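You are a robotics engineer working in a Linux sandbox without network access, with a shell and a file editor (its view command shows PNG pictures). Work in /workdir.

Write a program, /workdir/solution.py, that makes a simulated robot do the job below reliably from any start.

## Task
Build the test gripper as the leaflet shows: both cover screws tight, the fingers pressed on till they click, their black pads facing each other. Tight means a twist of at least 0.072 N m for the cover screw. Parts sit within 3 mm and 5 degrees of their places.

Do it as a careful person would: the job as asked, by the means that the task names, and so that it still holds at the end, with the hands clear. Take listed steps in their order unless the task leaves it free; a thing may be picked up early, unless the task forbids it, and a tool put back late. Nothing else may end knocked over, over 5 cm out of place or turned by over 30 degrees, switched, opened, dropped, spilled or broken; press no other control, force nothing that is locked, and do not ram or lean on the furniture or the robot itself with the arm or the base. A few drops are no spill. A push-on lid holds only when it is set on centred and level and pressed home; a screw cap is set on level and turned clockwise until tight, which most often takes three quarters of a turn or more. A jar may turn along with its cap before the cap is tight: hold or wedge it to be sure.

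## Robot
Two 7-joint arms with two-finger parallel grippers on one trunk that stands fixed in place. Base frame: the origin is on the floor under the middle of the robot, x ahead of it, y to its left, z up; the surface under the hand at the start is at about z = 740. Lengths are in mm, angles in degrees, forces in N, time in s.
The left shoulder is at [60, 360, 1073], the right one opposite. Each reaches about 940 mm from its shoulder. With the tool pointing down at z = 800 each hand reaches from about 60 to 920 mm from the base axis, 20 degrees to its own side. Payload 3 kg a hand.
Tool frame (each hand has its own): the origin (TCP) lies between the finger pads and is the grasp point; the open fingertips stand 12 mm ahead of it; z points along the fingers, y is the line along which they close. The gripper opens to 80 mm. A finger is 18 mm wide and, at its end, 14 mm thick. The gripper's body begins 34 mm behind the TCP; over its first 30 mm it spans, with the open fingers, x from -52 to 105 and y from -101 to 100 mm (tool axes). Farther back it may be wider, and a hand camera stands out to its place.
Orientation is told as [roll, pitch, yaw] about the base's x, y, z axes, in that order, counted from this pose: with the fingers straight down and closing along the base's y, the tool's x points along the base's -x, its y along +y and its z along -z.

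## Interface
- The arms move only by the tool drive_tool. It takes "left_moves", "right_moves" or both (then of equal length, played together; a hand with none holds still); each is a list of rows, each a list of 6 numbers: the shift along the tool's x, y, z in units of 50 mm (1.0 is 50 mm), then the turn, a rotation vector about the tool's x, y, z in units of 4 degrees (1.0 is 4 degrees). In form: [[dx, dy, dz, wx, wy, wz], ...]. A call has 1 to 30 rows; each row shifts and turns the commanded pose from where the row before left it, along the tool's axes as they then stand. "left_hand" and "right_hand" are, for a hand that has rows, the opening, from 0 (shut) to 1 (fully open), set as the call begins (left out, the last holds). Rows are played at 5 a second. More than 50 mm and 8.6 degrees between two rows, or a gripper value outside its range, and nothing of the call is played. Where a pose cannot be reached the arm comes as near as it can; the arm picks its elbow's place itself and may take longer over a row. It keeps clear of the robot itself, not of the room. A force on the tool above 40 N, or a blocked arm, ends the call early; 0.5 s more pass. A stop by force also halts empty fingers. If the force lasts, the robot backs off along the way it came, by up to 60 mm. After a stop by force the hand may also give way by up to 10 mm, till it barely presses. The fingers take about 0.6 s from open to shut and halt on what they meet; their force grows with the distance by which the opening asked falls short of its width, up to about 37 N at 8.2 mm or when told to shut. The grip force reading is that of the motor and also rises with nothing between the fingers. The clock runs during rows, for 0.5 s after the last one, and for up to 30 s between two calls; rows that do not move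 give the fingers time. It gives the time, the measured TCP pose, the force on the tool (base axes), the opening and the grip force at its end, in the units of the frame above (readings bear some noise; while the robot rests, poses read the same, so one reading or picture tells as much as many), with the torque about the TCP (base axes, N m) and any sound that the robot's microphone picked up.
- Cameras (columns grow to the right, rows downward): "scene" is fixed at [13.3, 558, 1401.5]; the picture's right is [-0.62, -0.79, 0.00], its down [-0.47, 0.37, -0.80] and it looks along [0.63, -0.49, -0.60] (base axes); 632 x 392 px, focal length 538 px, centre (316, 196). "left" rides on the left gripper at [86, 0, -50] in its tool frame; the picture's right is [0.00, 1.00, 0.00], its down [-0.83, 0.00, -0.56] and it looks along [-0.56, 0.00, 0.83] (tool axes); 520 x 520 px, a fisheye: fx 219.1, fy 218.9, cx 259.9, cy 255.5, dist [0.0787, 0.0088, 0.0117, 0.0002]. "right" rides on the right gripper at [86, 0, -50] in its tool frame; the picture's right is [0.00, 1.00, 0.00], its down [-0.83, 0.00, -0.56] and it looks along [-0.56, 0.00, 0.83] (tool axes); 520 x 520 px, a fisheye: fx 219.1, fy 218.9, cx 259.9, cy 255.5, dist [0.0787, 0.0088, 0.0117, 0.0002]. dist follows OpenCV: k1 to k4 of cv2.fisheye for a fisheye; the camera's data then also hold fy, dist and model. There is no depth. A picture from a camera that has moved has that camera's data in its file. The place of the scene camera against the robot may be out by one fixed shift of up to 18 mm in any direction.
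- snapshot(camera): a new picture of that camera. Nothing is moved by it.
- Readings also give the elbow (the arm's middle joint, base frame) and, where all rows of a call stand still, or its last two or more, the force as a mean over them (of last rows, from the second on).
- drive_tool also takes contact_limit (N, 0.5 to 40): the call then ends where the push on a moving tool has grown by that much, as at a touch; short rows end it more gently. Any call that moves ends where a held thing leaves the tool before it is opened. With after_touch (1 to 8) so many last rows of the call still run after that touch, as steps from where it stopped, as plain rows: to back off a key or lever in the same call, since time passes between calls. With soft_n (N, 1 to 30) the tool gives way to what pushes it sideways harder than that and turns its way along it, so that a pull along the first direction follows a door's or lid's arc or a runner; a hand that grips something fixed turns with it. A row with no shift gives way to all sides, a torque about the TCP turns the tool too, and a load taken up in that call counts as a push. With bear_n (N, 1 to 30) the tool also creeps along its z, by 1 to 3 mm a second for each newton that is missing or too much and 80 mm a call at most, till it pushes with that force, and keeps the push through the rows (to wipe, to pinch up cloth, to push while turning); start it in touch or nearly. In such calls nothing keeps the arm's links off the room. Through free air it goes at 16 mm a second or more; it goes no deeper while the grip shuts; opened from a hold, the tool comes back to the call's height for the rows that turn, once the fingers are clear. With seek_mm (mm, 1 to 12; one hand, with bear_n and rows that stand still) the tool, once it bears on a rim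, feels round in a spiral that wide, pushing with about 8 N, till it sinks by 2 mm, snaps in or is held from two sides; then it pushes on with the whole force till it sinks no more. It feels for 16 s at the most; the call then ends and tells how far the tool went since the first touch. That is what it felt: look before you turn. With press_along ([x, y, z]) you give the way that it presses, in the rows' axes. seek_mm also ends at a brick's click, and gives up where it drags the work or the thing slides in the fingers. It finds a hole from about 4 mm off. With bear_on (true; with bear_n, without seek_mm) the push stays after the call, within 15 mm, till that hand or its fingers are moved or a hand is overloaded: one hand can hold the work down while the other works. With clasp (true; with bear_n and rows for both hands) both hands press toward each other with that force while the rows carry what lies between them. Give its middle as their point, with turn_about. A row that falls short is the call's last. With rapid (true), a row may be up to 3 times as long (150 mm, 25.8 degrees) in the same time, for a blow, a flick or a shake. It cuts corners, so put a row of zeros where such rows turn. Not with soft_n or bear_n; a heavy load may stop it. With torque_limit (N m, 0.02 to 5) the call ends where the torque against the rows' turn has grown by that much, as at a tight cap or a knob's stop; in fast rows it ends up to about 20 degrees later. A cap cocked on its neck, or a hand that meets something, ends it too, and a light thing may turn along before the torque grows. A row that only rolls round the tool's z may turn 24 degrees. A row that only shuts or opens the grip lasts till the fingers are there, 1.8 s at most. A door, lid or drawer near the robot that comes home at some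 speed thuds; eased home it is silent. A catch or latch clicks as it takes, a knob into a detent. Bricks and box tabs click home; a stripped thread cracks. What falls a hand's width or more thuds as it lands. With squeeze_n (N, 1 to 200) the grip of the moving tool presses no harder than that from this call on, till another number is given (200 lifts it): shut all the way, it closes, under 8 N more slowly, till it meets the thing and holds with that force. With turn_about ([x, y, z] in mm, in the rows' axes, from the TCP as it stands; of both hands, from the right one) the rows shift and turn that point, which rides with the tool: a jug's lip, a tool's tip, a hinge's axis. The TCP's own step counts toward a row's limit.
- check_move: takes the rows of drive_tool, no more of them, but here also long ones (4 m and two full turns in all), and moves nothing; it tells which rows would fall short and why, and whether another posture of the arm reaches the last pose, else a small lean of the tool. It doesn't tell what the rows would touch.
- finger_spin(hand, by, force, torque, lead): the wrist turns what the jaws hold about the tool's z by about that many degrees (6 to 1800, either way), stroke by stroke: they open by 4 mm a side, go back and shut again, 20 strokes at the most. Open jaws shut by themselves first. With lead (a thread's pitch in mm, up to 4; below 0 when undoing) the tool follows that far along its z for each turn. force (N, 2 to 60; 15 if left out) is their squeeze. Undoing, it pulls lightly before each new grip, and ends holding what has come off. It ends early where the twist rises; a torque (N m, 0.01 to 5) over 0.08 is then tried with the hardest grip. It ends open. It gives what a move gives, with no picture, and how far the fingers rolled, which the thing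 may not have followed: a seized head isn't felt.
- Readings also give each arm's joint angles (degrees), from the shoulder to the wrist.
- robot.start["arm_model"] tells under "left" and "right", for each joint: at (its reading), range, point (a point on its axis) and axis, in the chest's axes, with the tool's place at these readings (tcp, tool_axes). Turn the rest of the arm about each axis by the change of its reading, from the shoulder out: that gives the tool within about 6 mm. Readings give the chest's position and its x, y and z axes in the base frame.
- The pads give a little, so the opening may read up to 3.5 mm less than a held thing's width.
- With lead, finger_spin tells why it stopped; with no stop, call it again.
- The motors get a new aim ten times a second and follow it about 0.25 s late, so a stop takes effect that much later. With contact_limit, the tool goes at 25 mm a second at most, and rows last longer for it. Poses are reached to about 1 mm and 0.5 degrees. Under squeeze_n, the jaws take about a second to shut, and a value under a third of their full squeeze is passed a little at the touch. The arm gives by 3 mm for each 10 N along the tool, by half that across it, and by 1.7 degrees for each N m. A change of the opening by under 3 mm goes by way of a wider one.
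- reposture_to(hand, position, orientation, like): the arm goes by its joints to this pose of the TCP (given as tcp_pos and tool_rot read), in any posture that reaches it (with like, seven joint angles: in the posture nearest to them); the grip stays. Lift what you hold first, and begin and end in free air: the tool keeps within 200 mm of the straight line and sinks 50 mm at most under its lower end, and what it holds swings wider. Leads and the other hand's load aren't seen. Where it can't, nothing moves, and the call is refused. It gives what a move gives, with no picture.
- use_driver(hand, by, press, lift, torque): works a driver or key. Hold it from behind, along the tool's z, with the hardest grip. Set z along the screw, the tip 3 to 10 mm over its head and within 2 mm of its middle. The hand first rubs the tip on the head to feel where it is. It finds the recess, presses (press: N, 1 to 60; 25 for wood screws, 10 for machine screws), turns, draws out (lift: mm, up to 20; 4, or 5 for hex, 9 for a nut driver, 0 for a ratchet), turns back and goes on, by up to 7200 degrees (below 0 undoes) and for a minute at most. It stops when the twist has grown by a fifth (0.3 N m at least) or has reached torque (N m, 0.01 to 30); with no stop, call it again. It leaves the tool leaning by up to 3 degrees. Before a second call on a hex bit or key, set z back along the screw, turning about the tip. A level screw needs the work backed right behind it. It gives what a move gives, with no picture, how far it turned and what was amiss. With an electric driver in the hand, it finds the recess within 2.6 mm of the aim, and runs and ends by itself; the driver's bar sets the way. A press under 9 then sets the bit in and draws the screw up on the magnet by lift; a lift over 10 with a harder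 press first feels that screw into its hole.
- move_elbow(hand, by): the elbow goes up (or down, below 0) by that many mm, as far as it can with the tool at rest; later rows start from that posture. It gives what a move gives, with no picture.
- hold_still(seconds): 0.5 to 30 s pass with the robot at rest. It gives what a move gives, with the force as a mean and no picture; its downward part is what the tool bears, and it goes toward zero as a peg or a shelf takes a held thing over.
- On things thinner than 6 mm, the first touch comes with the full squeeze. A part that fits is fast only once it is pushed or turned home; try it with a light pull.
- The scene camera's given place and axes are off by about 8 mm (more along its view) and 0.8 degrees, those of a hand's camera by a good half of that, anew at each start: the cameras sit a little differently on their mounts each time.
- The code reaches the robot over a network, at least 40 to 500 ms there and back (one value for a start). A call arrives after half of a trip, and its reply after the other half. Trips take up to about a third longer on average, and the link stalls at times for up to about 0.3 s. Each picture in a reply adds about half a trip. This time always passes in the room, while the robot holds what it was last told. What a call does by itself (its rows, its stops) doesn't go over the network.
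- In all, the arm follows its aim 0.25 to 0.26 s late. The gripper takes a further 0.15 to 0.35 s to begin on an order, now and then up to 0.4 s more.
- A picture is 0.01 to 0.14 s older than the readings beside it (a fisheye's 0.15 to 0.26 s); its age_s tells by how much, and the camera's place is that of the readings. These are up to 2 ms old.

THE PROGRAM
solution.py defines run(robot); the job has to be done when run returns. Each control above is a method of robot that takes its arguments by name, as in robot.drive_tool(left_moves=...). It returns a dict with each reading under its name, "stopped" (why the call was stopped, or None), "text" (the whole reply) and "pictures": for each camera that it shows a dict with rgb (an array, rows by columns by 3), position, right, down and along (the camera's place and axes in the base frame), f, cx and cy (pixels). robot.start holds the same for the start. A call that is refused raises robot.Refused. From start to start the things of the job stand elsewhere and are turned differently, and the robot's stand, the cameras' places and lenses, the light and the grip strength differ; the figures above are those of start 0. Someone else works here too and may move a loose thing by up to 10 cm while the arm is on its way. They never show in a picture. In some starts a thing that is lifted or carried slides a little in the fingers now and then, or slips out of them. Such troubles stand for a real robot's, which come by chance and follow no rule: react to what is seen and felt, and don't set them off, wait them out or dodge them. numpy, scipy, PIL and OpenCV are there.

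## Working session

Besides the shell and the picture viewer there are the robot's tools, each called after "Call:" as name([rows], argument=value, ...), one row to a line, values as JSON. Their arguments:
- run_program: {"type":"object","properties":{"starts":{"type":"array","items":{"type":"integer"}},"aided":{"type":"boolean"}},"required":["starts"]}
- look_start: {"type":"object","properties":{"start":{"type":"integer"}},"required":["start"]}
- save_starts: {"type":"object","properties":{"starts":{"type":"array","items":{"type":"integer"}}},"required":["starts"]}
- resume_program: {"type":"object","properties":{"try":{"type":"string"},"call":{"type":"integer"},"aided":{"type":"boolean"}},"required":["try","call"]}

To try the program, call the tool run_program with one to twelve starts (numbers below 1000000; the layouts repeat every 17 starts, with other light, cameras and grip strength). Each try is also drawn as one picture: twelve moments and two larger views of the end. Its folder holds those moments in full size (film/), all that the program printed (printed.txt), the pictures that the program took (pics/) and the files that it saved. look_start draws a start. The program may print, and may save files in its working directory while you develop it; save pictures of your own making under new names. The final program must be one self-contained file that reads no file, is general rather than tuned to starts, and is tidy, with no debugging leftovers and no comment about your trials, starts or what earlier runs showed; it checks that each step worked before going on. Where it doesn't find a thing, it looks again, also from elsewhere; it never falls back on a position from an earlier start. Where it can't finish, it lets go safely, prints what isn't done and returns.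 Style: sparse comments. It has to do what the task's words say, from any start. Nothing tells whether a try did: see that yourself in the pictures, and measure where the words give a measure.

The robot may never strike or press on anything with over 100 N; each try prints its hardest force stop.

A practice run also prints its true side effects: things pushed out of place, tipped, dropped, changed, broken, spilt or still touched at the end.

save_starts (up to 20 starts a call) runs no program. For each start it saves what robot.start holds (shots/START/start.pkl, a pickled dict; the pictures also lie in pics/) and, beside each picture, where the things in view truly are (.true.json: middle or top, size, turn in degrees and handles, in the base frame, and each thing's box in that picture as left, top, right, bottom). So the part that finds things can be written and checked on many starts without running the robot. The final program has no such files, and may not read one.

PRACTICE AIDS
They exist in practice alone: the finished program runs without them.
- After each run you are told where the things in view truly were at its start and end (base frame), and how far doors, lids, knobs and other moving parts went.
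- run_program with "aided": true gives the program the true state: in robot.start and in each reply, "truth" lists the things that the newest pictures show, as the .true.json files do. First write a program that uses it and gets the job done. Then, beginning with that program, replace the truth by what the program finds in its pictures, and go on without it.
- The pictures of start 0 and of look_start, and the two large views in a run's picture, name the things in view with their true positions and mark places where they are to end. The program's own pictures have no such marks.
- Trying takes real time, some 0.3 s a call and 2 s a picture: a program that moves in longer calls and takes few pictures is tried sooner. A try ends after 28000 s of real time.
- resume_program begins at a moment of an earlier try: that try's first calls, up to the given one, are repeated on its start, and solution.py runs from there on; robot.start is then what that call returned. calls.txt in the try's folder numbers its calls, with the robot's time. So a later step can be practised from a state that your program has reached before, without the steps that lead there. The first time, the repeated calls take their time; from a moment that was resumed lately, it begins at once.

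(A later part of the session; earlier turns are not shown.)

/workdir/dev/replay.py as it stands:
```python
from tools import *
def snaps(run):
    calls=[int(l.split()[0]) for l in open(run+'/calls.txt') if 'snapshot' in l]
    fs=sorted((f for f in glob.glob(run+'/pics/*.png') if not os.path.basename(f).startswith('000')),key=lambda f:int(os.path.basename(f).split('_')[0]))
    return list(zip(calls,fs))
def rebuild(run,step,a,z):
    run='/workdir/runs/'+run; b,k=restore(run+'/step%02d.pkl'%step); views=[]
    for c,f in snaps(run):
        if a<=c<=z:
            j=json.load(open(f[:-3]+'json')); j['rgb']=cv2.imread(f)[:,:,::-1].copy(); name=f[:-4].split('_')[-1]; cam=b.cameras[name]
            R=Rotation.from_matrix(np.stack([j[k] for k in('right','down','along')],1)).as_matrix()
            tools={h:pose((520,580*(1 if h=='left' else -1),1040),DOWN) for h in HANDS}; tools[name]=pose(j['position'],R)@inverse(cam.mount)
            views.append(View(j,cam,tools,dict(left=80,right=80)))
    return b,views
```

View /tmp/s.png

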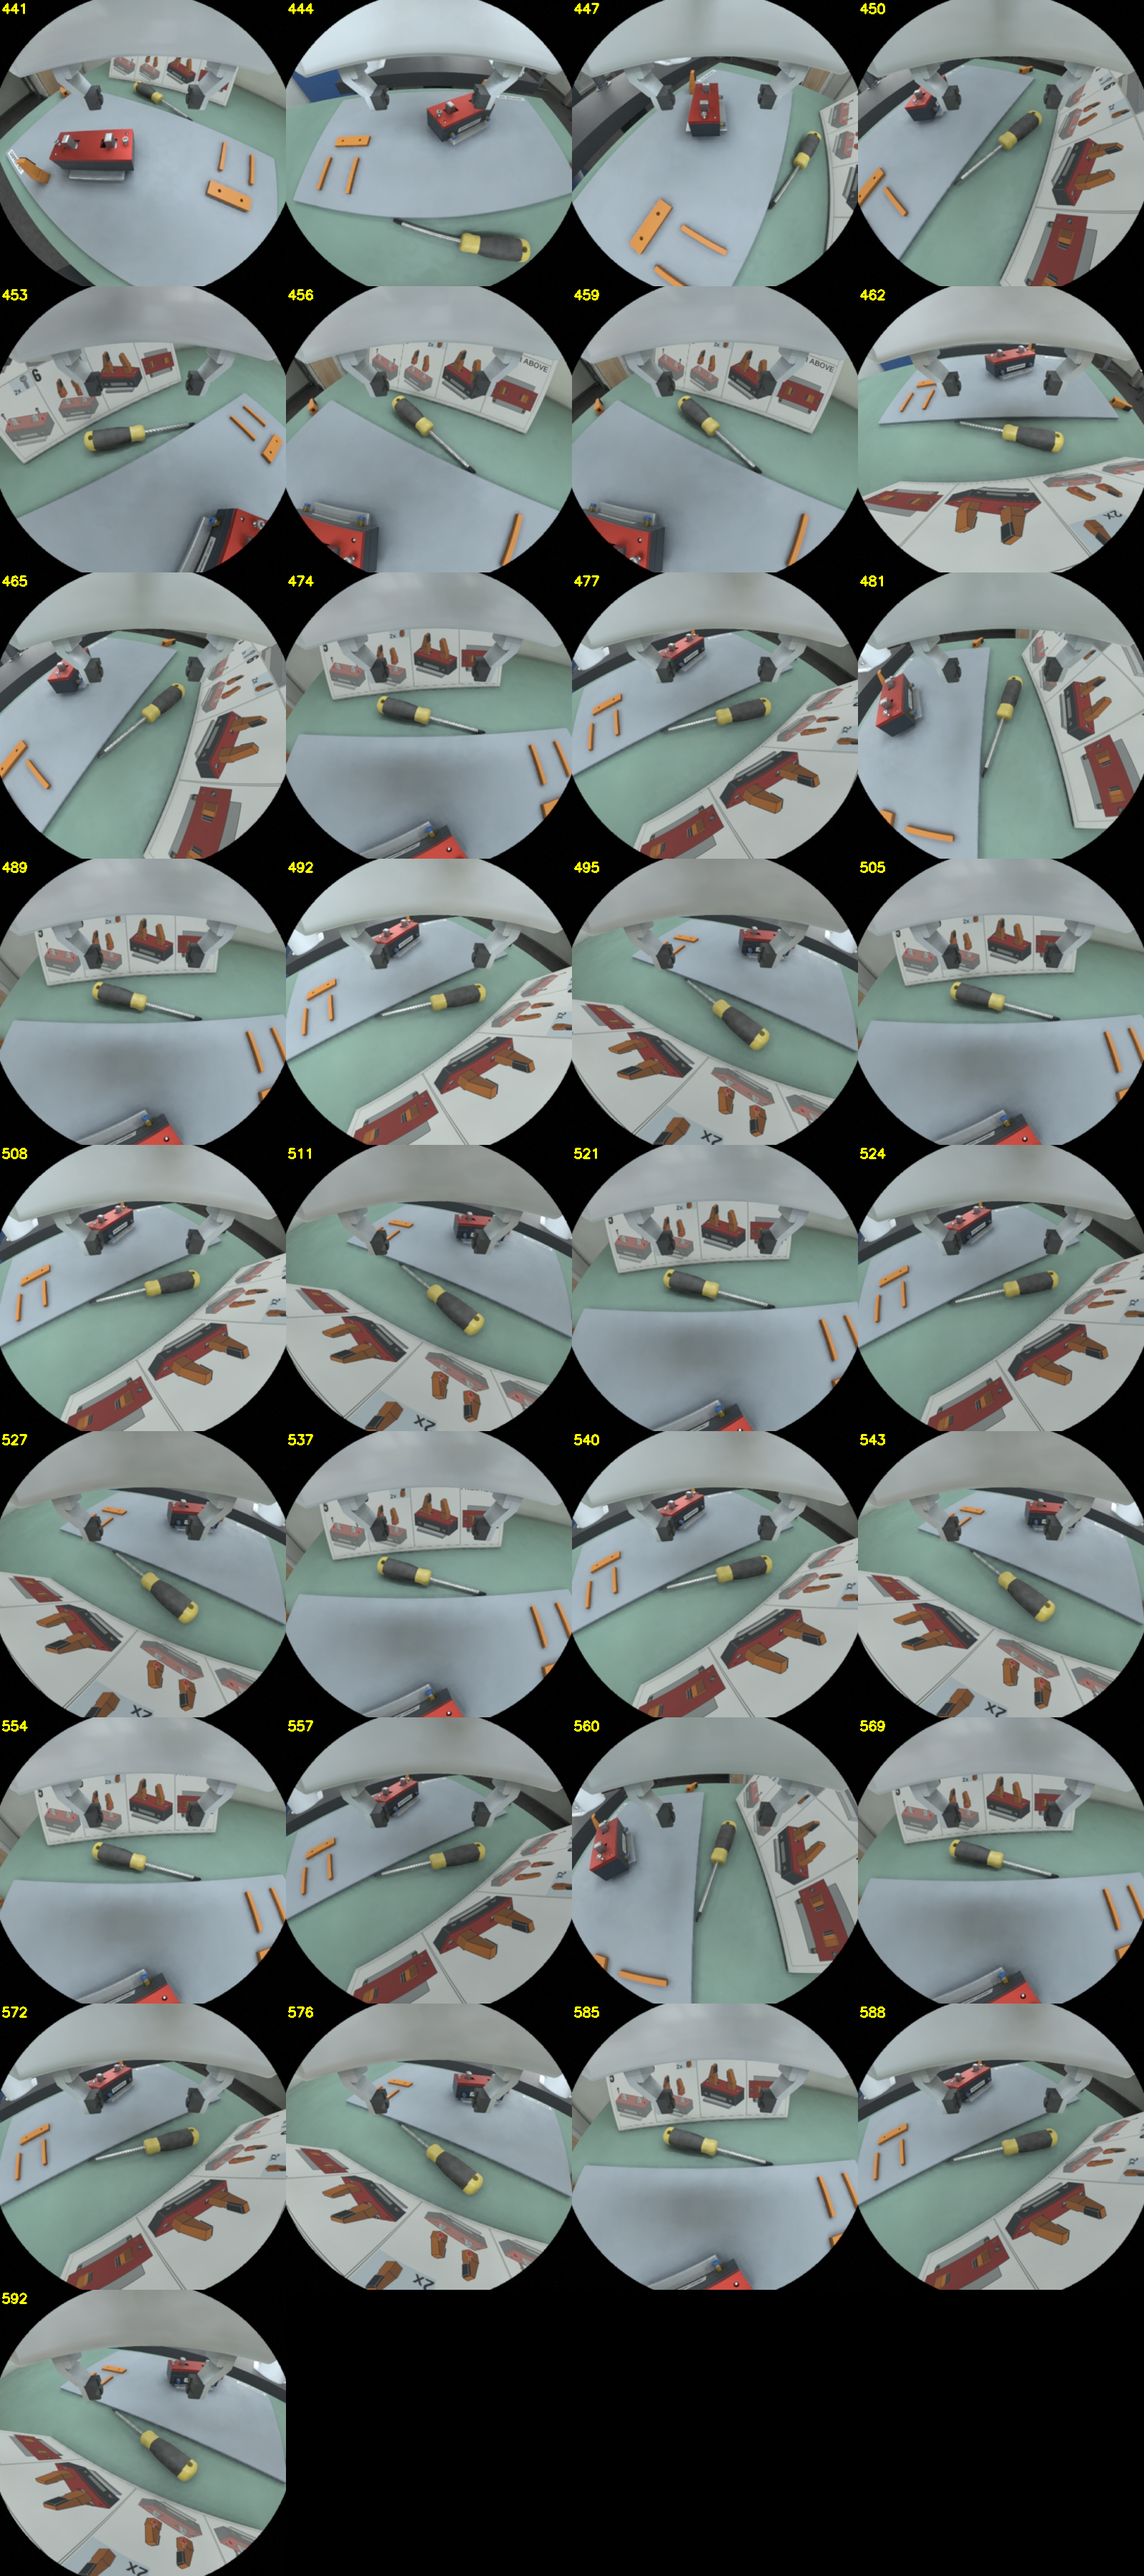

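```bash
cd /workdir/dev; export OMP_NUM_THREADS=1; python trail.py 039_start138 370 1400 | fold -w 4000 | cut -c1-4000 | sed 's/ lean 0//g; s/\[//g; s/\]//g; s/  */ /g' | head -c 14000
```

```text
371 552.6 l 390 17 845 lean 14 aim 375 16 | 374 555.5 l 377 -85 843 lean 14 aim 362 -86 | 377 559.1 l 681 -41 842 lean 14 aim 665 -42 | 381 562.5 l 733 40 845 lean 14 aim 719 40 | 384 565.3 l 746 145 849 lean 14 aim 734 144 | 387 575.0 l 418 114 800 aim 393 113 | 391 582.5 l 383 105 802 aim 402 117 | 395 588.1 l 409 103 827 lean 14 aim 404 113 | 399 598.0 l 396 127 793 aim 382 152 | 418 622.3 l 419 116 803 aim 397 115 | 422 629.6 l 385 105 805 aim 403 116 | 426 634.6 l 400 102 802 aim 399 125 | 431 645.8 r 408 115 794 aim 413 86 | 448 668.5 l 422 120 806 aim 401 119 | 452 675.9 l 383 114 802 aim 403 126 | 457 683.0 l 412 109 829 lean 14 aim 406 121 | 463 697.3 l 402 133 833 lean 24 aim 371 132 | 467 700.9 l 385 14 845 lean 14 aim 371 13 | 470 703.7 l 374 -85 842 lean 14 aim 359 -85 | 474 708.3 l 684 -41 848 lean 14 aim 671 -42 | 477 710.9 l 732 38 847 lean 14 aim 718 38 | 480 713.7 l 747 148 848 lean 14 aim 734 148 | 484 720.5 r 418 -447 833 lean 24 aim 387 -446 | 488 724.1 r 411 -328 832 lean 24 aim 379 -328 | 492 727.7 r 411 -212 836 lean 24 aim 381 -212 | 496 732.2 r 771 -212 846 lean 14 aim 756 -211 | 499 735.1 r 778 -317 845 lean 14 aim 763 -317 | 502 737.8 r 777 -440 844 lean 14 aim 762 -440 | 505 748.5 r 603 -61 803 aim 583 -72 | 509 756.2 r 569 -68 805 aim 591 -69 | 514 762.2 r 595 -82 828 lean 13 aim 590 -74 | 518 773.2 r 588 -66 791 aim 619 -65 | 535 797.9 r 604 -57 804 lean 1 aim 584 -68 | 539 805.6 r 569 -66 805 aim 591 -67 | 544 811.9 r 596 -81 828 lean 14 aim 589 -71 | 548 821.6 r 577 -66 795 lean 1 aim 606 -69 | 565 849.5 l 488 77 802 aim 465 76 | 569 856.9 l 448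 67 806 aim 465 78 | 573 861.7 l 469 58 800 aim 468 82 | 577 869.7 l 403 133 835 lean 24 aim 373 133 | 581 873.2 l 385 13 848 lean 14 aim 371 12 | 584 876.1 l 378 -82 846 lean 14 aim 364 -83 | 587 879.7 l 687 -40 847 lean 14 aim 673 -41 | 590 882.3 l 733 38 845 lean 14 aim 719 38 | 593 885.1 l 749 148 842 lean 14 aim 733 147 | 598 892.5 r 417 -448 833 lean 24 aim 386 -448 | 602 896.0 r 412 -327 837 lean 24 aim 382 -326 | 606 899.6 r 408 -212 834 lean 24 aim 377 -211 | 610 904.2 r 770 -208 843 lean 14 aim 754 -208 | 614 907.8 r 777 -320 848 lean 14 aim 762 -319 | 617 910.6 r 775 -443 846 lean 14 aim 760 -443 | 621 925.0 l 420 46 804 aim 398 45 | 625 933.2 l 388 46 802 aim 411 46 | 630 940.5 l 403 28 805 aim 403 49 | 634 946.2 l 451 139 845 lean 2 aim 451 136 | 637 949.0 l 454 26 850 lean 2 aim 456 20 | 640 951.7 l 389 -15 849 lean 2 aim 390 -20 | 643 955.3 l 673 -85 848 lean 2 aim 674 -90 | 646 958.3 l 621 60 850 lean 2 aim 623 54 | 649 961.1 l 668 147 846 lean 2 aim 669 143 | 653 968.5 r 463 -451 846 lean 2 aim 464 -448 | 656 971.5 r 458 -338 847 lean 2 aim 459 -335 | 659 974.2 r 460 -219 850 lean 2 aim 461 -214 | 662 977.5 r 676 -216 844 lean 2 aim 676 -214 | 665 980.3 r 679 -327 845 lean 2 aim 679 -325 | 668 983.1 r 683 -455 845 lean 2 aim 683 -453 | 671 990.7 r 419 -102 832 lean 14 aim 427 -88 | 675 995.6 r 401 -93 860 aim 416 -93 | 678 1001.3 r 431 -109 859 aim 423 -97 | 681 1011.7 r 393 -628 841 lean 14 aim 385 -613 | 685 1015.2 r 389 -498 839 lean 14 aim 381 -483 | 689 1018.8 r 391 -370 842 lean 14 aim 383 -356 | 693 1022.4 r 387 -234 839 lean 14 aim 379 -219 | 697 1026.1 r 557 -229 841 lean 14 aim 549 -214 | 701 1029.7 r 560 -365 840 lean 14 aim 552 -351 | 705 1033.3 r 562 -495 842 lean 14 aim 554 -481 | 709 1037.2 r 562 -626 841 lean 14 aim 554 -612 | 713 1041.4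 r 765 -624 842 lean 14 ai
m 757 -610 | 717 1044.9 r 764 -493 840 lean 14 aim 756 -478 | 721 1048.7 r 759 -364 839 lean 14 aim 751 -349 | 725 1052.4 r 747 -207 853 lean 4 aim 748 -210 | 729 1059.4 l 381 315 842 lean 14 aim 373 302 | 733 1063.0 l 383 186 842 lean 14 aim 376 172 | 737 1066.6 l 378 54 842 lean 14 aim 371 41 | 741 1070.4 l 375 -101 851 lean 4 aim 378 -98 | 744 1073.3 l 500 -58 853 lean 4 aim 503 -55 | 747 1076.1 l 553 59 842 lean 14 aim 545 46 | 751 1079.7 l 550 192 841 lean 14 aim 542 178 | 755 1083.3 l 546 316 839 lean 14 aim 538 302 | 759 1087.2 l 746 320 840 lean 14 aim 739 306 | 763 1091.0 l 719 177 854 lean 4 aim 722 180 | 766 1093.8 l 740 40 853 lean 4 aim 743 44 | 769 1096.6 l 739 -64 840 lean 14 aim 732 -78 | 774 1112.8 r 457 -61 916 aim 510 -61 | 777 1119.3 r 496 -68 915 aim 449 -42 | 780 1123.4 r 478 -78 916 aim 477 -25 | 783 1129.0 r 494 -47 915 aim 449 -75 | 786 1132.2 r 497 -57 915 aim 444 -58 | 789 1136.2 r 489 -75 915 aim 462 -29 | 792 1169.6 r 395 -1 794 lean 14 aim 423 -18 | 796 1177.0 r 402 -22 863 aim 420 -22 | 799 1180.8 r 411 -3 860 aim 419 -16 | 802 1184.1 r 402 -11 861 aim 416 -18 | 805 1188.1 r 414 -18 835 lean 14 aim 430 -27 | 810 1197.5 r 448 -26 870 aim 426 -26 | 813 1201.5 r 439 -9 869 aim 429 -27 | 816 1204.8 r 446 -17 870 aim 427 -27 | 833 1242.5 r 403 -24 809 aim 423 -24 | 837 1250.0 r 442 -18 807 aim 424 -28 | 841 1255.9 r 431 -38 810 aim 422 -22 | 845 1259.9 r 440 -35 809 aim 424 -25 | 849 1268.2 r 621 -62 917 lean 14 aim 631 -68 | 852 1273.8 r 617 -80 917 aim 617 -26 | 855 1278.6 r 637 -58 917 aim 582 -58 | 858 1281.8 r 634 -69 917 aim 586 -42 | 861 1285.0 r 627 -77 917 aim 600 -30 | 864 1289.9 r 600 -69 917 aim 647 -41 | 868 1328.3 l 415 71 797 aim 389 70 | 872 1335.5 l 381 62 805 aim 399 73 | 876 1341.3 l 395 89 802 aim 407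 69 | 881 1346.8 l 387 82 803 aim 406 71 | 887 1364.1 r 548 -93 863 aim 565 -93 | 890 1369.0 r 571 -112 832 lean 14 aim 570 -97 | 894 1374.6 r 590 -94 865 aim 571 -94 | 897 1378.7 r 581 -111 865 aim 571 -95 | 900 1386.6 r 597 -75 901 aim 597 -31 | 903 1389.1 r 597 -75 901 aim 597 -31 | 906 1391.5 r 597 -75 901 aim 597 -31 | 909 1393.9 r 597 -75 901 aim 597 -31 | 912 1398.1 r 596 -27 839 lean 14 aim 596 -44 | 916 1406.1 r 595 -88 840 lean 14 aim 596 -71 | 920 1409.3 r 596 -88 840 lean 14 aim 597 -71 | 924 1412.5 r 595 -87 841 lean 14 aim 596 -70 | 943 1471.1 r 602 -56 846 aim 609 -55 | 946 1477.5 r 582 -46 850 aim 573 -42 | 949 1481.5 r 590 -36 847 aim 590 -30 | 952 1487.2 r 572 -64 848 aim 567 -67 | 956 1495.2 r 520 -158 919 aim 474 -186 | 959 1500.8 r 506 -192 916 aim 505 -139 | 962 1506.4 r 487 -162 914 aim 532 -188 | 965 1510.4 r 488 -182 914 aim 532 -156 | 968 1516.0 r 522 -181 914 aim 476 -156 | 971 1519.2 r 516 -188 914 aim 488 -144 | 974 1554.0 r 561 -132 834 lean 14 aim 545 -141 | 979 1563.4 r 530 -136 869 aim 552 -136 | 982 1567.4 r 544 -124 835 lean 14 aim 553 -140 | 986 1570.8 r 540 -120 870 aim 552 -139 | 989 1578.4 r 415 15 804 aim 404 35 | 993 1585.8 r 404 48 800 aim 404 23 | 997 1591.6 r 387 30 801 aim 411 29 | 1001 1596.6 r 392 15 802 aim 404 35 | 1005 1607.6 r 464 -139 839 lean 14 aim 472 -154 | 1009 1611.8 r 483 -183 865 lean 14 aim 483 -131 | 1012 1614.8 r 482 -136 836 lean 14 aim 481 -154 | 1016 1618.0 r 483 -136 835 lean 14 aim 482 -154 | 1020 1624.4
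 r 463 -159 847 aim 457 -156 | 1023 1627.6 r 460 -169 846 aim 453 -170 | 1026 1630.2 r 447 -169 839 lean 14 aim 464 -169 | 1030 1635.8 r 478 -151 845 aim 477 -145 | 1033 1645.2 r 415 -448 832 lean 25 aim 383 -448 | 1037 1648.8 r 416 -328 832 lean 25 aim 385 -327 | 1041 1652.3 r 406 -216 832 lean 24 aim 375 -216 | 1045 1656.9 r 774 -207 848 lean 14 aim 759 -207 | 1048 1659.7 r 772 -321 844 lean 14 aim 757 -321 | 1051 1662.5 r 775 -442 845 lean 14 aim 761 -441 | 1055 1669.5 l 403 135 833 lean 24 aim 372 134 | 1059 1673.1 l 404 15 831 lean 24 aim 374 14 | 1064 1678.0 l 408 -100 834 lean 24 aim 378 -100 | 1068 1682.1 l 691 -41 846 lean 15 aim 677 -42 | 1071 1684.7 l 729 35 845 lean 14 aim 714 35 | 1074 1687.5 l 744 146 846 lean 14 aim 730 145 | 1078 1709.5 r 536 -136 871 aim 560 -135 | 1081 1716.7 r 565 -135 842 lean 14 aim 539 -135 | 1086 1722.2 r 568 -127 840 lean 14 aim 547 -140 | 1090 1725.8 r 570 -125 875 aim 548 -138 | 1107 1769.0 r 537 -146 812 aim 552 -137 | 1111 1776.5 r 563 -123 811 aim 554 -138 | 1115 1782.2 r 570 -148 813 aim 556 -139 | 1119 1786.4 r 572 -138 812 aim 555 -138 | 1123 1794.2 r 426 -187 918 aim 480 -188 | 1126 1800.7 r 463 -196 916 aim 416 -171 | 1129 1804.6 r 446 -208 916 aim 445 -155 | 1132 1810.3 r 464 -177 917 aim 418 -204 | 1135 1813.5 r 467 -187 917 aim 413 -188 | 1138 1817.5 r 457 -205 915 aim 430 -160 | 1141 1850.8 r 485 -407 803 aim 496 -427 | 1145 1858.3 r 516 -430 802 aim 495 -418 | 1149 1864.9 r 491 -437 807 aim 501 -420 | 1154 1870.7 r 496 -443 802 lean 1 aim 497 -420 | 1158 1880.3 r 486 -134 876 aim 500 -156 | 1162 1889.7 r 511 -150 839 lean 14 aim 487 -150 | 1166 1893.7 r 509 -142 841 lean 14 aim 487 -155 | 1170 1897.2 r 513 -138 875 aim 490 -152 | 1173 1901.4 r 510 -144 834 lean 14 aim 495 -153 | 1178 1910.8 r 477 -154 868 aim 498 -154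 | 1181 1915.0 r 488 -136 869 aim 499 -154 | 1184 1918.2 r 481 -143 870 aim 500 -154 | 1201 1967.8 r 515 -155 870 aim 492 -156 | 1204 1975.0 r 479 -155 834 lean 14 aim 496 -155 | 1208 1979.8 r 484 -137 869 aim 495 -156 | 1211 1983.1 r 477 -144 869 aim 495 -155 | 1214 1990.2 r 493 -200 919 lean 14 aim 503 -206 | 1217 1995.9 r 488 -216 916 aim 486 -162 | 1220 2000.7 r 508 -197 917 aim 453 -197 | 1223 2003.9 r 505 -207 916 aim 458 -181 | 1226 2007.2 r 498 -214 917 aim 471 -167 | 1229 2012.0 r 470 -206 915 aim 516 -179 | 1232 2045.3 r 489 -431 803 aim 468 -442 | 1236 2052.7 r 456 -437 803 aim 479 -437 | 1240 2057.7 r 466 -423 803 aim 477 -443 | 1244 2066.0 r 482 -455 803 lean 1 aim 471 -435 | 1248 2074.5 r 433 -213 855 aim 439 -223 | 1251 2080.1 r 436 -182 855 aim 441 -172 | 1254 2085.7 r 407 -197 855 aim 394 -197 | 1257 2089.7 r 416 -182 855 aim 409 -171 | 1260 2096.4 r 417 -182 855 aim 410 -172 | 1263 2102.0 r 445 -199 855 aim 457 -198 | 1266 2106.0 r 437 -181 856 aim 442 -170 | 1269 2112.4 r 426 -216 854 aim 426 -228 | 1273 2131.6 r 452 -186 843 lean 40 aim 404 -206 | 1297 2159.2 r 395 -197 937 aim 463 -197 | 1300 2165.7 r 451 -211 939 lean 1 aim 393 -178 | 1303 2170.5 r 464 -125 947 lean 14 aim 393 -249 | 1306 2195.9 r 453 -441 806 aim 474 -441 | 1310 2203.5 r 493 -430 802 aim 472 -442 | 1314 2209.5 r 481 -458 802 aim 469 -437 | 1319 2215.9 r 464 -460 802 
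aim 476 -440 | 1323 2224.4 r 412 -219 848 aim 412 -227 | 1326 2230.9 r 422 -183 850 aim 425 -176 | 1329 2235.7 r 396 -190 850 aim 389 -186 | 1332 2239.7 r 394 -210 851 aim 387 -215 | 1335 2247.7 r 390 22 803 aim 410 33 | 1339 2254.8 r 413 43 801 aim 400 22 | 1344 2262.0 r 417 21 804 aim 397 33 | 1348 2266.3 r 424 29 805 aim 402 30 | 1354 2282.8 l 481 74 803 aim 458 73 | 1358 2290.0 l 453 68 804 aim 471 79 | 1363 2296.9 l 476 62 824 lean 14 aim 472 69 | 1368 2302.5 l 452 85 800 aim 473 73 | 1372 2307.3 l 452 87 805 aim 470 77 | 1376 2314.7 l 475 61 805 aim 464 79 | 1380 2320.5 l 484 85 804 aim 466 73 | 1384 2325.5 l 467 105 797 lean 14 aim 468 74 | 1389 2340.6 r 469 67 792 aim 487 42 | 
```

```bash
cd /workdir; wc -l src/*.py; cat src/g_grips.py
```

```text
   192 src/a_geom.py
   101 src/b_shapes.py
   288 src/c_vision.py
   214 src/d_arm.py
   311 src/e_bench.py
   120 src/f_crew.py
   194 src/g_grips.py
   338 src/h_hands.py
   289 src/i_build.py
  2047 total


# ---------------------------------------------------------------- choosing a grip

# Where a part can be held: the point between the pads, how near the fingertips that lies, the part's width there,
# the ways in which the jaws can close there, and how much the hold is to be avoided.
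# From the price ROUGH up, a hold will do for moving a part but not for fitting it.
Hold = namedtuple('Hold', 'point depth width ways price')
ROUGH = 14
SQUARE, CROSSWISE, ROUND = ([turn(Z, yaw) for yaw in yaws] for yaws in ((0, 180), (90, 270), range(0, 360, 15)))
ENDWISE = [turn(X, 90), turn(X, -90)]
ASKEW = [turn(Y, -8.5) @ turn(X, a) for a in range(0, 360, 30) if a % 90]
HOLDS = {
    'body': [Hold((x, 0, z), 0, 54, SQUARE, abs(x) / 4 + price)
             for x in (0, -14, 14, -50, 50) for z, price in ((-12, 0), (-4, 4))],
    'cover': [Hold((x, 0, 3), 10, 54, SQUARE, abs(x) / 5) for x in (0, -20, 20, -52, 52)],
    'screwdriver': [Hold((0, 0, 140), 2.5, 32, SQUARE, 0)],
    'finger': [Hold((3, 0, 42), 3, 19, SQUARE, 0), Hold((5, 0, 54), 3, 19, SQUARE, 1.5),
               Hold((0, 0, 20), 5, 22.4, SQUARE, 5), Hold((0, 0, 20), 5, 19, CROSSWISE, 5),
               Hold((3.9, 0, 52), 3, 16.3, CROSSWISE, ROUGH),
               Hold((5, 0, 33), 3, 66, ENDWISE, 10), Hold((2, 0, 32.5), 3, 69, [turn(Y, 14.6) @ way for way in ENDWISE], 12)],
    'pinion': [Hold((0, 0, 5.5), 8.5, 21, ROUND, 0), Hold((0, 0, 5.5), 8.5, 11, ENDWISE, 6), Hold((0, 0, 5.5), 16, 11, ENDWISE, 9)],
    'rack': [Hold((0, 0, 26), 4, 14, SQUARE, 0), Hold((0, 0, 26), 4, 10, CROSSWISE, 4),
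             Hold((0, 0, 5.5), 8.5, 42, SQUARE, 9), Hold((28, 15.5, 5.5), 8.5, 11, SQUARE, 9),
             Hold((0, -13, 5.5), 8.5, 18, CROSSWISE, 9)],
    'screw': [Hold((0, 0, 16), 8.5, 9, ROUND, 0), Hold((0, 0, 4), 9.9, 4.6, SQUARE, 8),
              Hold((0, 0, 9), 9.3, 18, [turn(Y, -8.5) @ way for way in ENDWISE], 10), Hold((0, 0, 9), 9.3, 19, ASKEW, 20)],
}

# T is the tool's pose in the part's frame.
Grip = namedtuple('Grip', 'T width price')
Plan = namedtuple('Plan', 'price arm grip opening goal')


def side_grip(height, depth, width, yaw=0, pitch=90, price=0.0):
    return Grip(pose((0, 0, height), turn(Z, yaw) @ turn(Y, pitch) @ turn(Z, 180) @ DOWN) @ pose((0, 0, -depth)), width, price)


def top_grip(point, width, yaw=0):
    return Grip(pose(point, turn(Z, yaw) @ DOWN), width, 0)


# What lies flat is picked up from the side and held upright for the other hand, which takes it from above.
SIDE_GRIPS = {'screwdriver': [side_grip(140, 2.5, 32)],
              'screw': [side_grip(-0.5, 10 + k / 3, 4.6, pitch=81.5, price=k) for k in range(4)],
              'finger': [side_grip(11, 4, width, yaw) for yaw, width in ((0, 22.4), (90, 19), (180, 22.4), (270, 19))]}
TOP_GRIPS = {'screwdriver': [top_grip((0, 0, 174), 33)],
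             'screw': [top_grip((0, 0, 24.5), 9)],
             'finger': [top_grip((4, 0, 51), 19, yaw) for yaw in (0, 180)]}


@functools.cache
def grips_of(name):
    return [Grip(pose(hold.point, way @ turn(Y, pitch) @ DOWN) @ pose((aside, 0, -max(hold.depth, depth))),
                 hold.width, hold.price + price)
            for hold in HOLDS[name] for way in hold.ways for pitch in range(-180, 180, 10)
            for aside, depth, price in ((0, 0, 0), (-4.5, 5, 2), (4.5, 5, 2), (-6, 9.3, 4), (6, 9.3, 4))]


def twins(name, T):
    """The poses in which a part at T would look and work the same."""
    spins = KINDS[name].spins
    flips = [pose(), pose((0, 0, 11), turn(Y, 180))] if name == 'pinion' else [pose()]
    return [T @ flip @ pose(R=turn(Z, 360 * k / spins)) for flip in flips for k in range(spins)]


def leaning(upward):
    return np.degrees(np.arccos(np.clip(-upward, -1, 1)))


def crowding(bench, T, gap, parts):
    """The price of having the hand at T, so wide open; endless where it would touch something."""
    pieces = hand_parts(None, gap)
    if bench.off_ground(T, pieces[:2]) < 1.6 or bench.off_ground(T, pieces[2:]) < 5:
        return np.inf
    room = min(bench.off_parts(T, pieces[:2], parts, 10), bench.off_parts(T, pieces[2:], parts, 12) - 2,
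               bench.off_leaflet(T, pieces[:2]) - 2, bench.off_leaflet(T, pieces[2:]) - 8)
    return (10 - room) / 2 if room > 1 else np.inf


def approach(bench, part, grip):
    """The price of taking the part by the grip, and how wide to open for it; what has failed before is shunned."""
    T, others = part.T @ grip.T, [p for p in bench.parts if p is not part]
    jaws_and_palm = hand_parts(None, grip.width + 1)
    balks = sum(1 / (1 + np.sum(np.divide(apart(T, failed), (6, 15)) ** 2)) for failed in bench.balked)
    if balks > 1.7:
        return np.inf, None
    if bench.off_parts(T, jaws_and_palm[:2], [part], 1) < 0 or bench.off_parts(T, jaws_and_palm[2:], [part], 4) < 3:
        return np.inf, None
    return min((crowding(bench, T, gap, others) + price + 8 * balks, gap)
               for gap, price in ((min(grip.width + 16, 80), 0), (grip.width + 6, 2)))


def choose(bench, arms, part, goals, steepest, grips=None):
    """The best plan for taking the part to one of the goals, which come with their prices; None if there is none."""
    if not goals:
        return None
    grips, others = grips or grips_of(part.kind), [p for p in bench.parts if p is not part]
    ends, fingers = np.array([T for _, T in goals]), np.array([grip.T[:3, 2] for grip in grips])
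    start_lean, end_lean = leaning(fingers @ part.T[2, :3]), leaning(fingers @ ends[:, 2, :3].T)
    prices = (np.array([grip.price for grip in grips]) + start_lean / 10)[:, None] + end_lean / 6 + [p for p, _ in goals]
    prices[(start_lean > 55)[:, None] | (end_lean > steepest)] = np.inf

    @functools.cache
    def leaving(flat, width):
        return crowding(bench, np.reshape(flat, (4, 4)), width + 8, others)

    best, workable = Plan(np.inf, *[None] * 4), 0
    for k in np.argsort(prices.min(1))[:1200]:
        if prices[k].min() >= best.price or best.arm and workable > 24:
            break
        grip, start = grips[k], part.T @ grips[k].T
        taking, opening = approach(bench, part, grip)
        if prices[k].min() + taking >= best.price:
            continue
        lifting = [start, start @ pose((0, 0, -32)), shifted(start, 90 * Z)]
        able = [(arm, strain) for arm in arms if (strain := arm.strain(lifting, bench).max()) < np.inf]
        workable += bool(able)
        options = {j: prices[k, j] + taking + leaving(tuple((ends[j] @ grip.T).round(3).flat), grip.width)
                   for j in np.argsort(prices[k])[:100] if able and prices[k, j] + taking < best.price}
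        options = [(price, ends[j]) for j, price in options.items() if price < best.price]
        for arm, strain in able if options else ():
            for (price, end), late in zip(options, arm.strain([end @ grip.T for _, end in options], bench)):
                price += (max(strain, late) + apart(arm.aim, start)[0] / 400
                          + abs(arm.model.wrist(start) - arm.model.wrist(end @ grip.T)) / 300)
                if price < best.price:
                    best = Plan(price, arm, grip, opening, end)
    return best if best.arm else None


def destination(bench, arm, goals):
    """The best of the goals for what the arm holds already; None if there is none."""
    if not goals:
        return None
    ends = [arm.bringing(T) for _, T in goals]
    prices = [price + strain + crowding(bench, end, arm.gap + 9, bench.parts)
              for (price, _), end, strain in zip(goals, ends, arm.strain(ends, bench))]
    return goals[np.argmin(prices)][1] if min(prices) < np.inf else None


def remoteness(bench, arms, spots, corners):
    """The price of having a footprint with those corners at the spots, for both arms to work on."""
    stretch = np.max([np.linalg.norm((spots[:, None] + corners - arm.model.shoulder)[..., :2], axis=2).max(1)
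                      for arm in arms], 0)
    return (np.maximum(np.abs(stretch - 620) - 40, 0) / 35) ** 2 + bench.brink(spots) / 3


def clearings(bench, arms, part, corners, most=3):
    """Spots on the board with room for a footprint with those corners, and their prices, best first."""
    taken = [carry(p.T, p.shape.skin) for p in bench.parts if p is not part] + [carry(bench.board.T, FITTED.skin)]
    for other in bench.loose('cover') + bench.loose('screwdriver'):
        if other is not part:
            across = np.linspace(-1, 1, 9)[:, None] * unit(other.T[:3, 1] * (1, 1, 0))
            taken.append(carry(other.T, HOLDS[other.kind][0].point) + 75 * across)
    points, sides = np.vstack([thinned(P, 150) for P in taken])[:, :2], ConvexHull(corners[:, :2]).equations
    half = np.abs(corners @ bench.board.T[:3, :3]).max(0)
    cells = carry(bench.board.T, grid(310 - half[0], 162 - half[1], 7).reshape(-1, 3))
    room = np.array([((points - cell[:2]) @ sides[:, :2].T + sides[:, 2]).max(1).min() for cell in cells])
    prices = 150 / np.clip(room, 1, 70) + remoteness(bench, arms, cells, corners)
    spots = []
    for k in np.argsort(prices):
        if room[k] > 8 and len(spots) < most and all(np.linalg.norm(cells[k] - spot) > 15 * most for _, spot in spots):
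            spots.append((prices[k], cells[k]))
    return spots


def way_off(bench, arms, part, plan):
    """Where the work can be shifted so as to leave room for the part and the plan; None if it cannot be."""
    body, loose = bench.built[0], [p for p in bench.parts if p not in bench.built]
    hand = []
    if plan:
        T = part.T @ plan.grip.T
        hand = [Thing(p.kind, p.shape, T @ p.T) for p in hand_parts(None, plan.opening)]
        hand.append(housing(T, plan.arm.model.solve([T])[2][0]))
    allowed = min(bench.off_parts(pose(), [body], loose), 6) - 1
    skin, core = carry(body.T, thinned(BODY.skin, 400)), carry(body.T, BODY.corners * 0.6)
    footing = min((bench.ground(core) == bench.level).mean(), 0.9)

    def passable(d):
        return ((bench.ground(core + d) == bench.level).mean() >= footing and bench.ground(skin + d).max() == bench.level
                and bench.off_parts(pose(d), [body], loose) > allowed)

    def price(d):
        return (4 * remoteness(bench, arms, (body.middle + d)[None], core - body.middle)[0]
                - bench.off_parts(pose(d), [body], [part], 110) - 10 * max(bench.off_parts(pose(d), bench.built, hand, 14), 0))

    ways = [d for line_out in ring(20, 0, n=24)
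            for d in list(itertools.takewhile(passable, np.arange(1, 9)[:, None] * line_out))[1:]]
    return shifted(body.T, min(ways, key=price)) if ways else None


def standing(shape, spot, R):
    """The pose in which a shape, so turned, just touches the ground at the spot."""
    return pose(spot - (R @ shape.middle) * (1, 1, 0) - (shape.corners @ R[2]).min() * Z, R)
```

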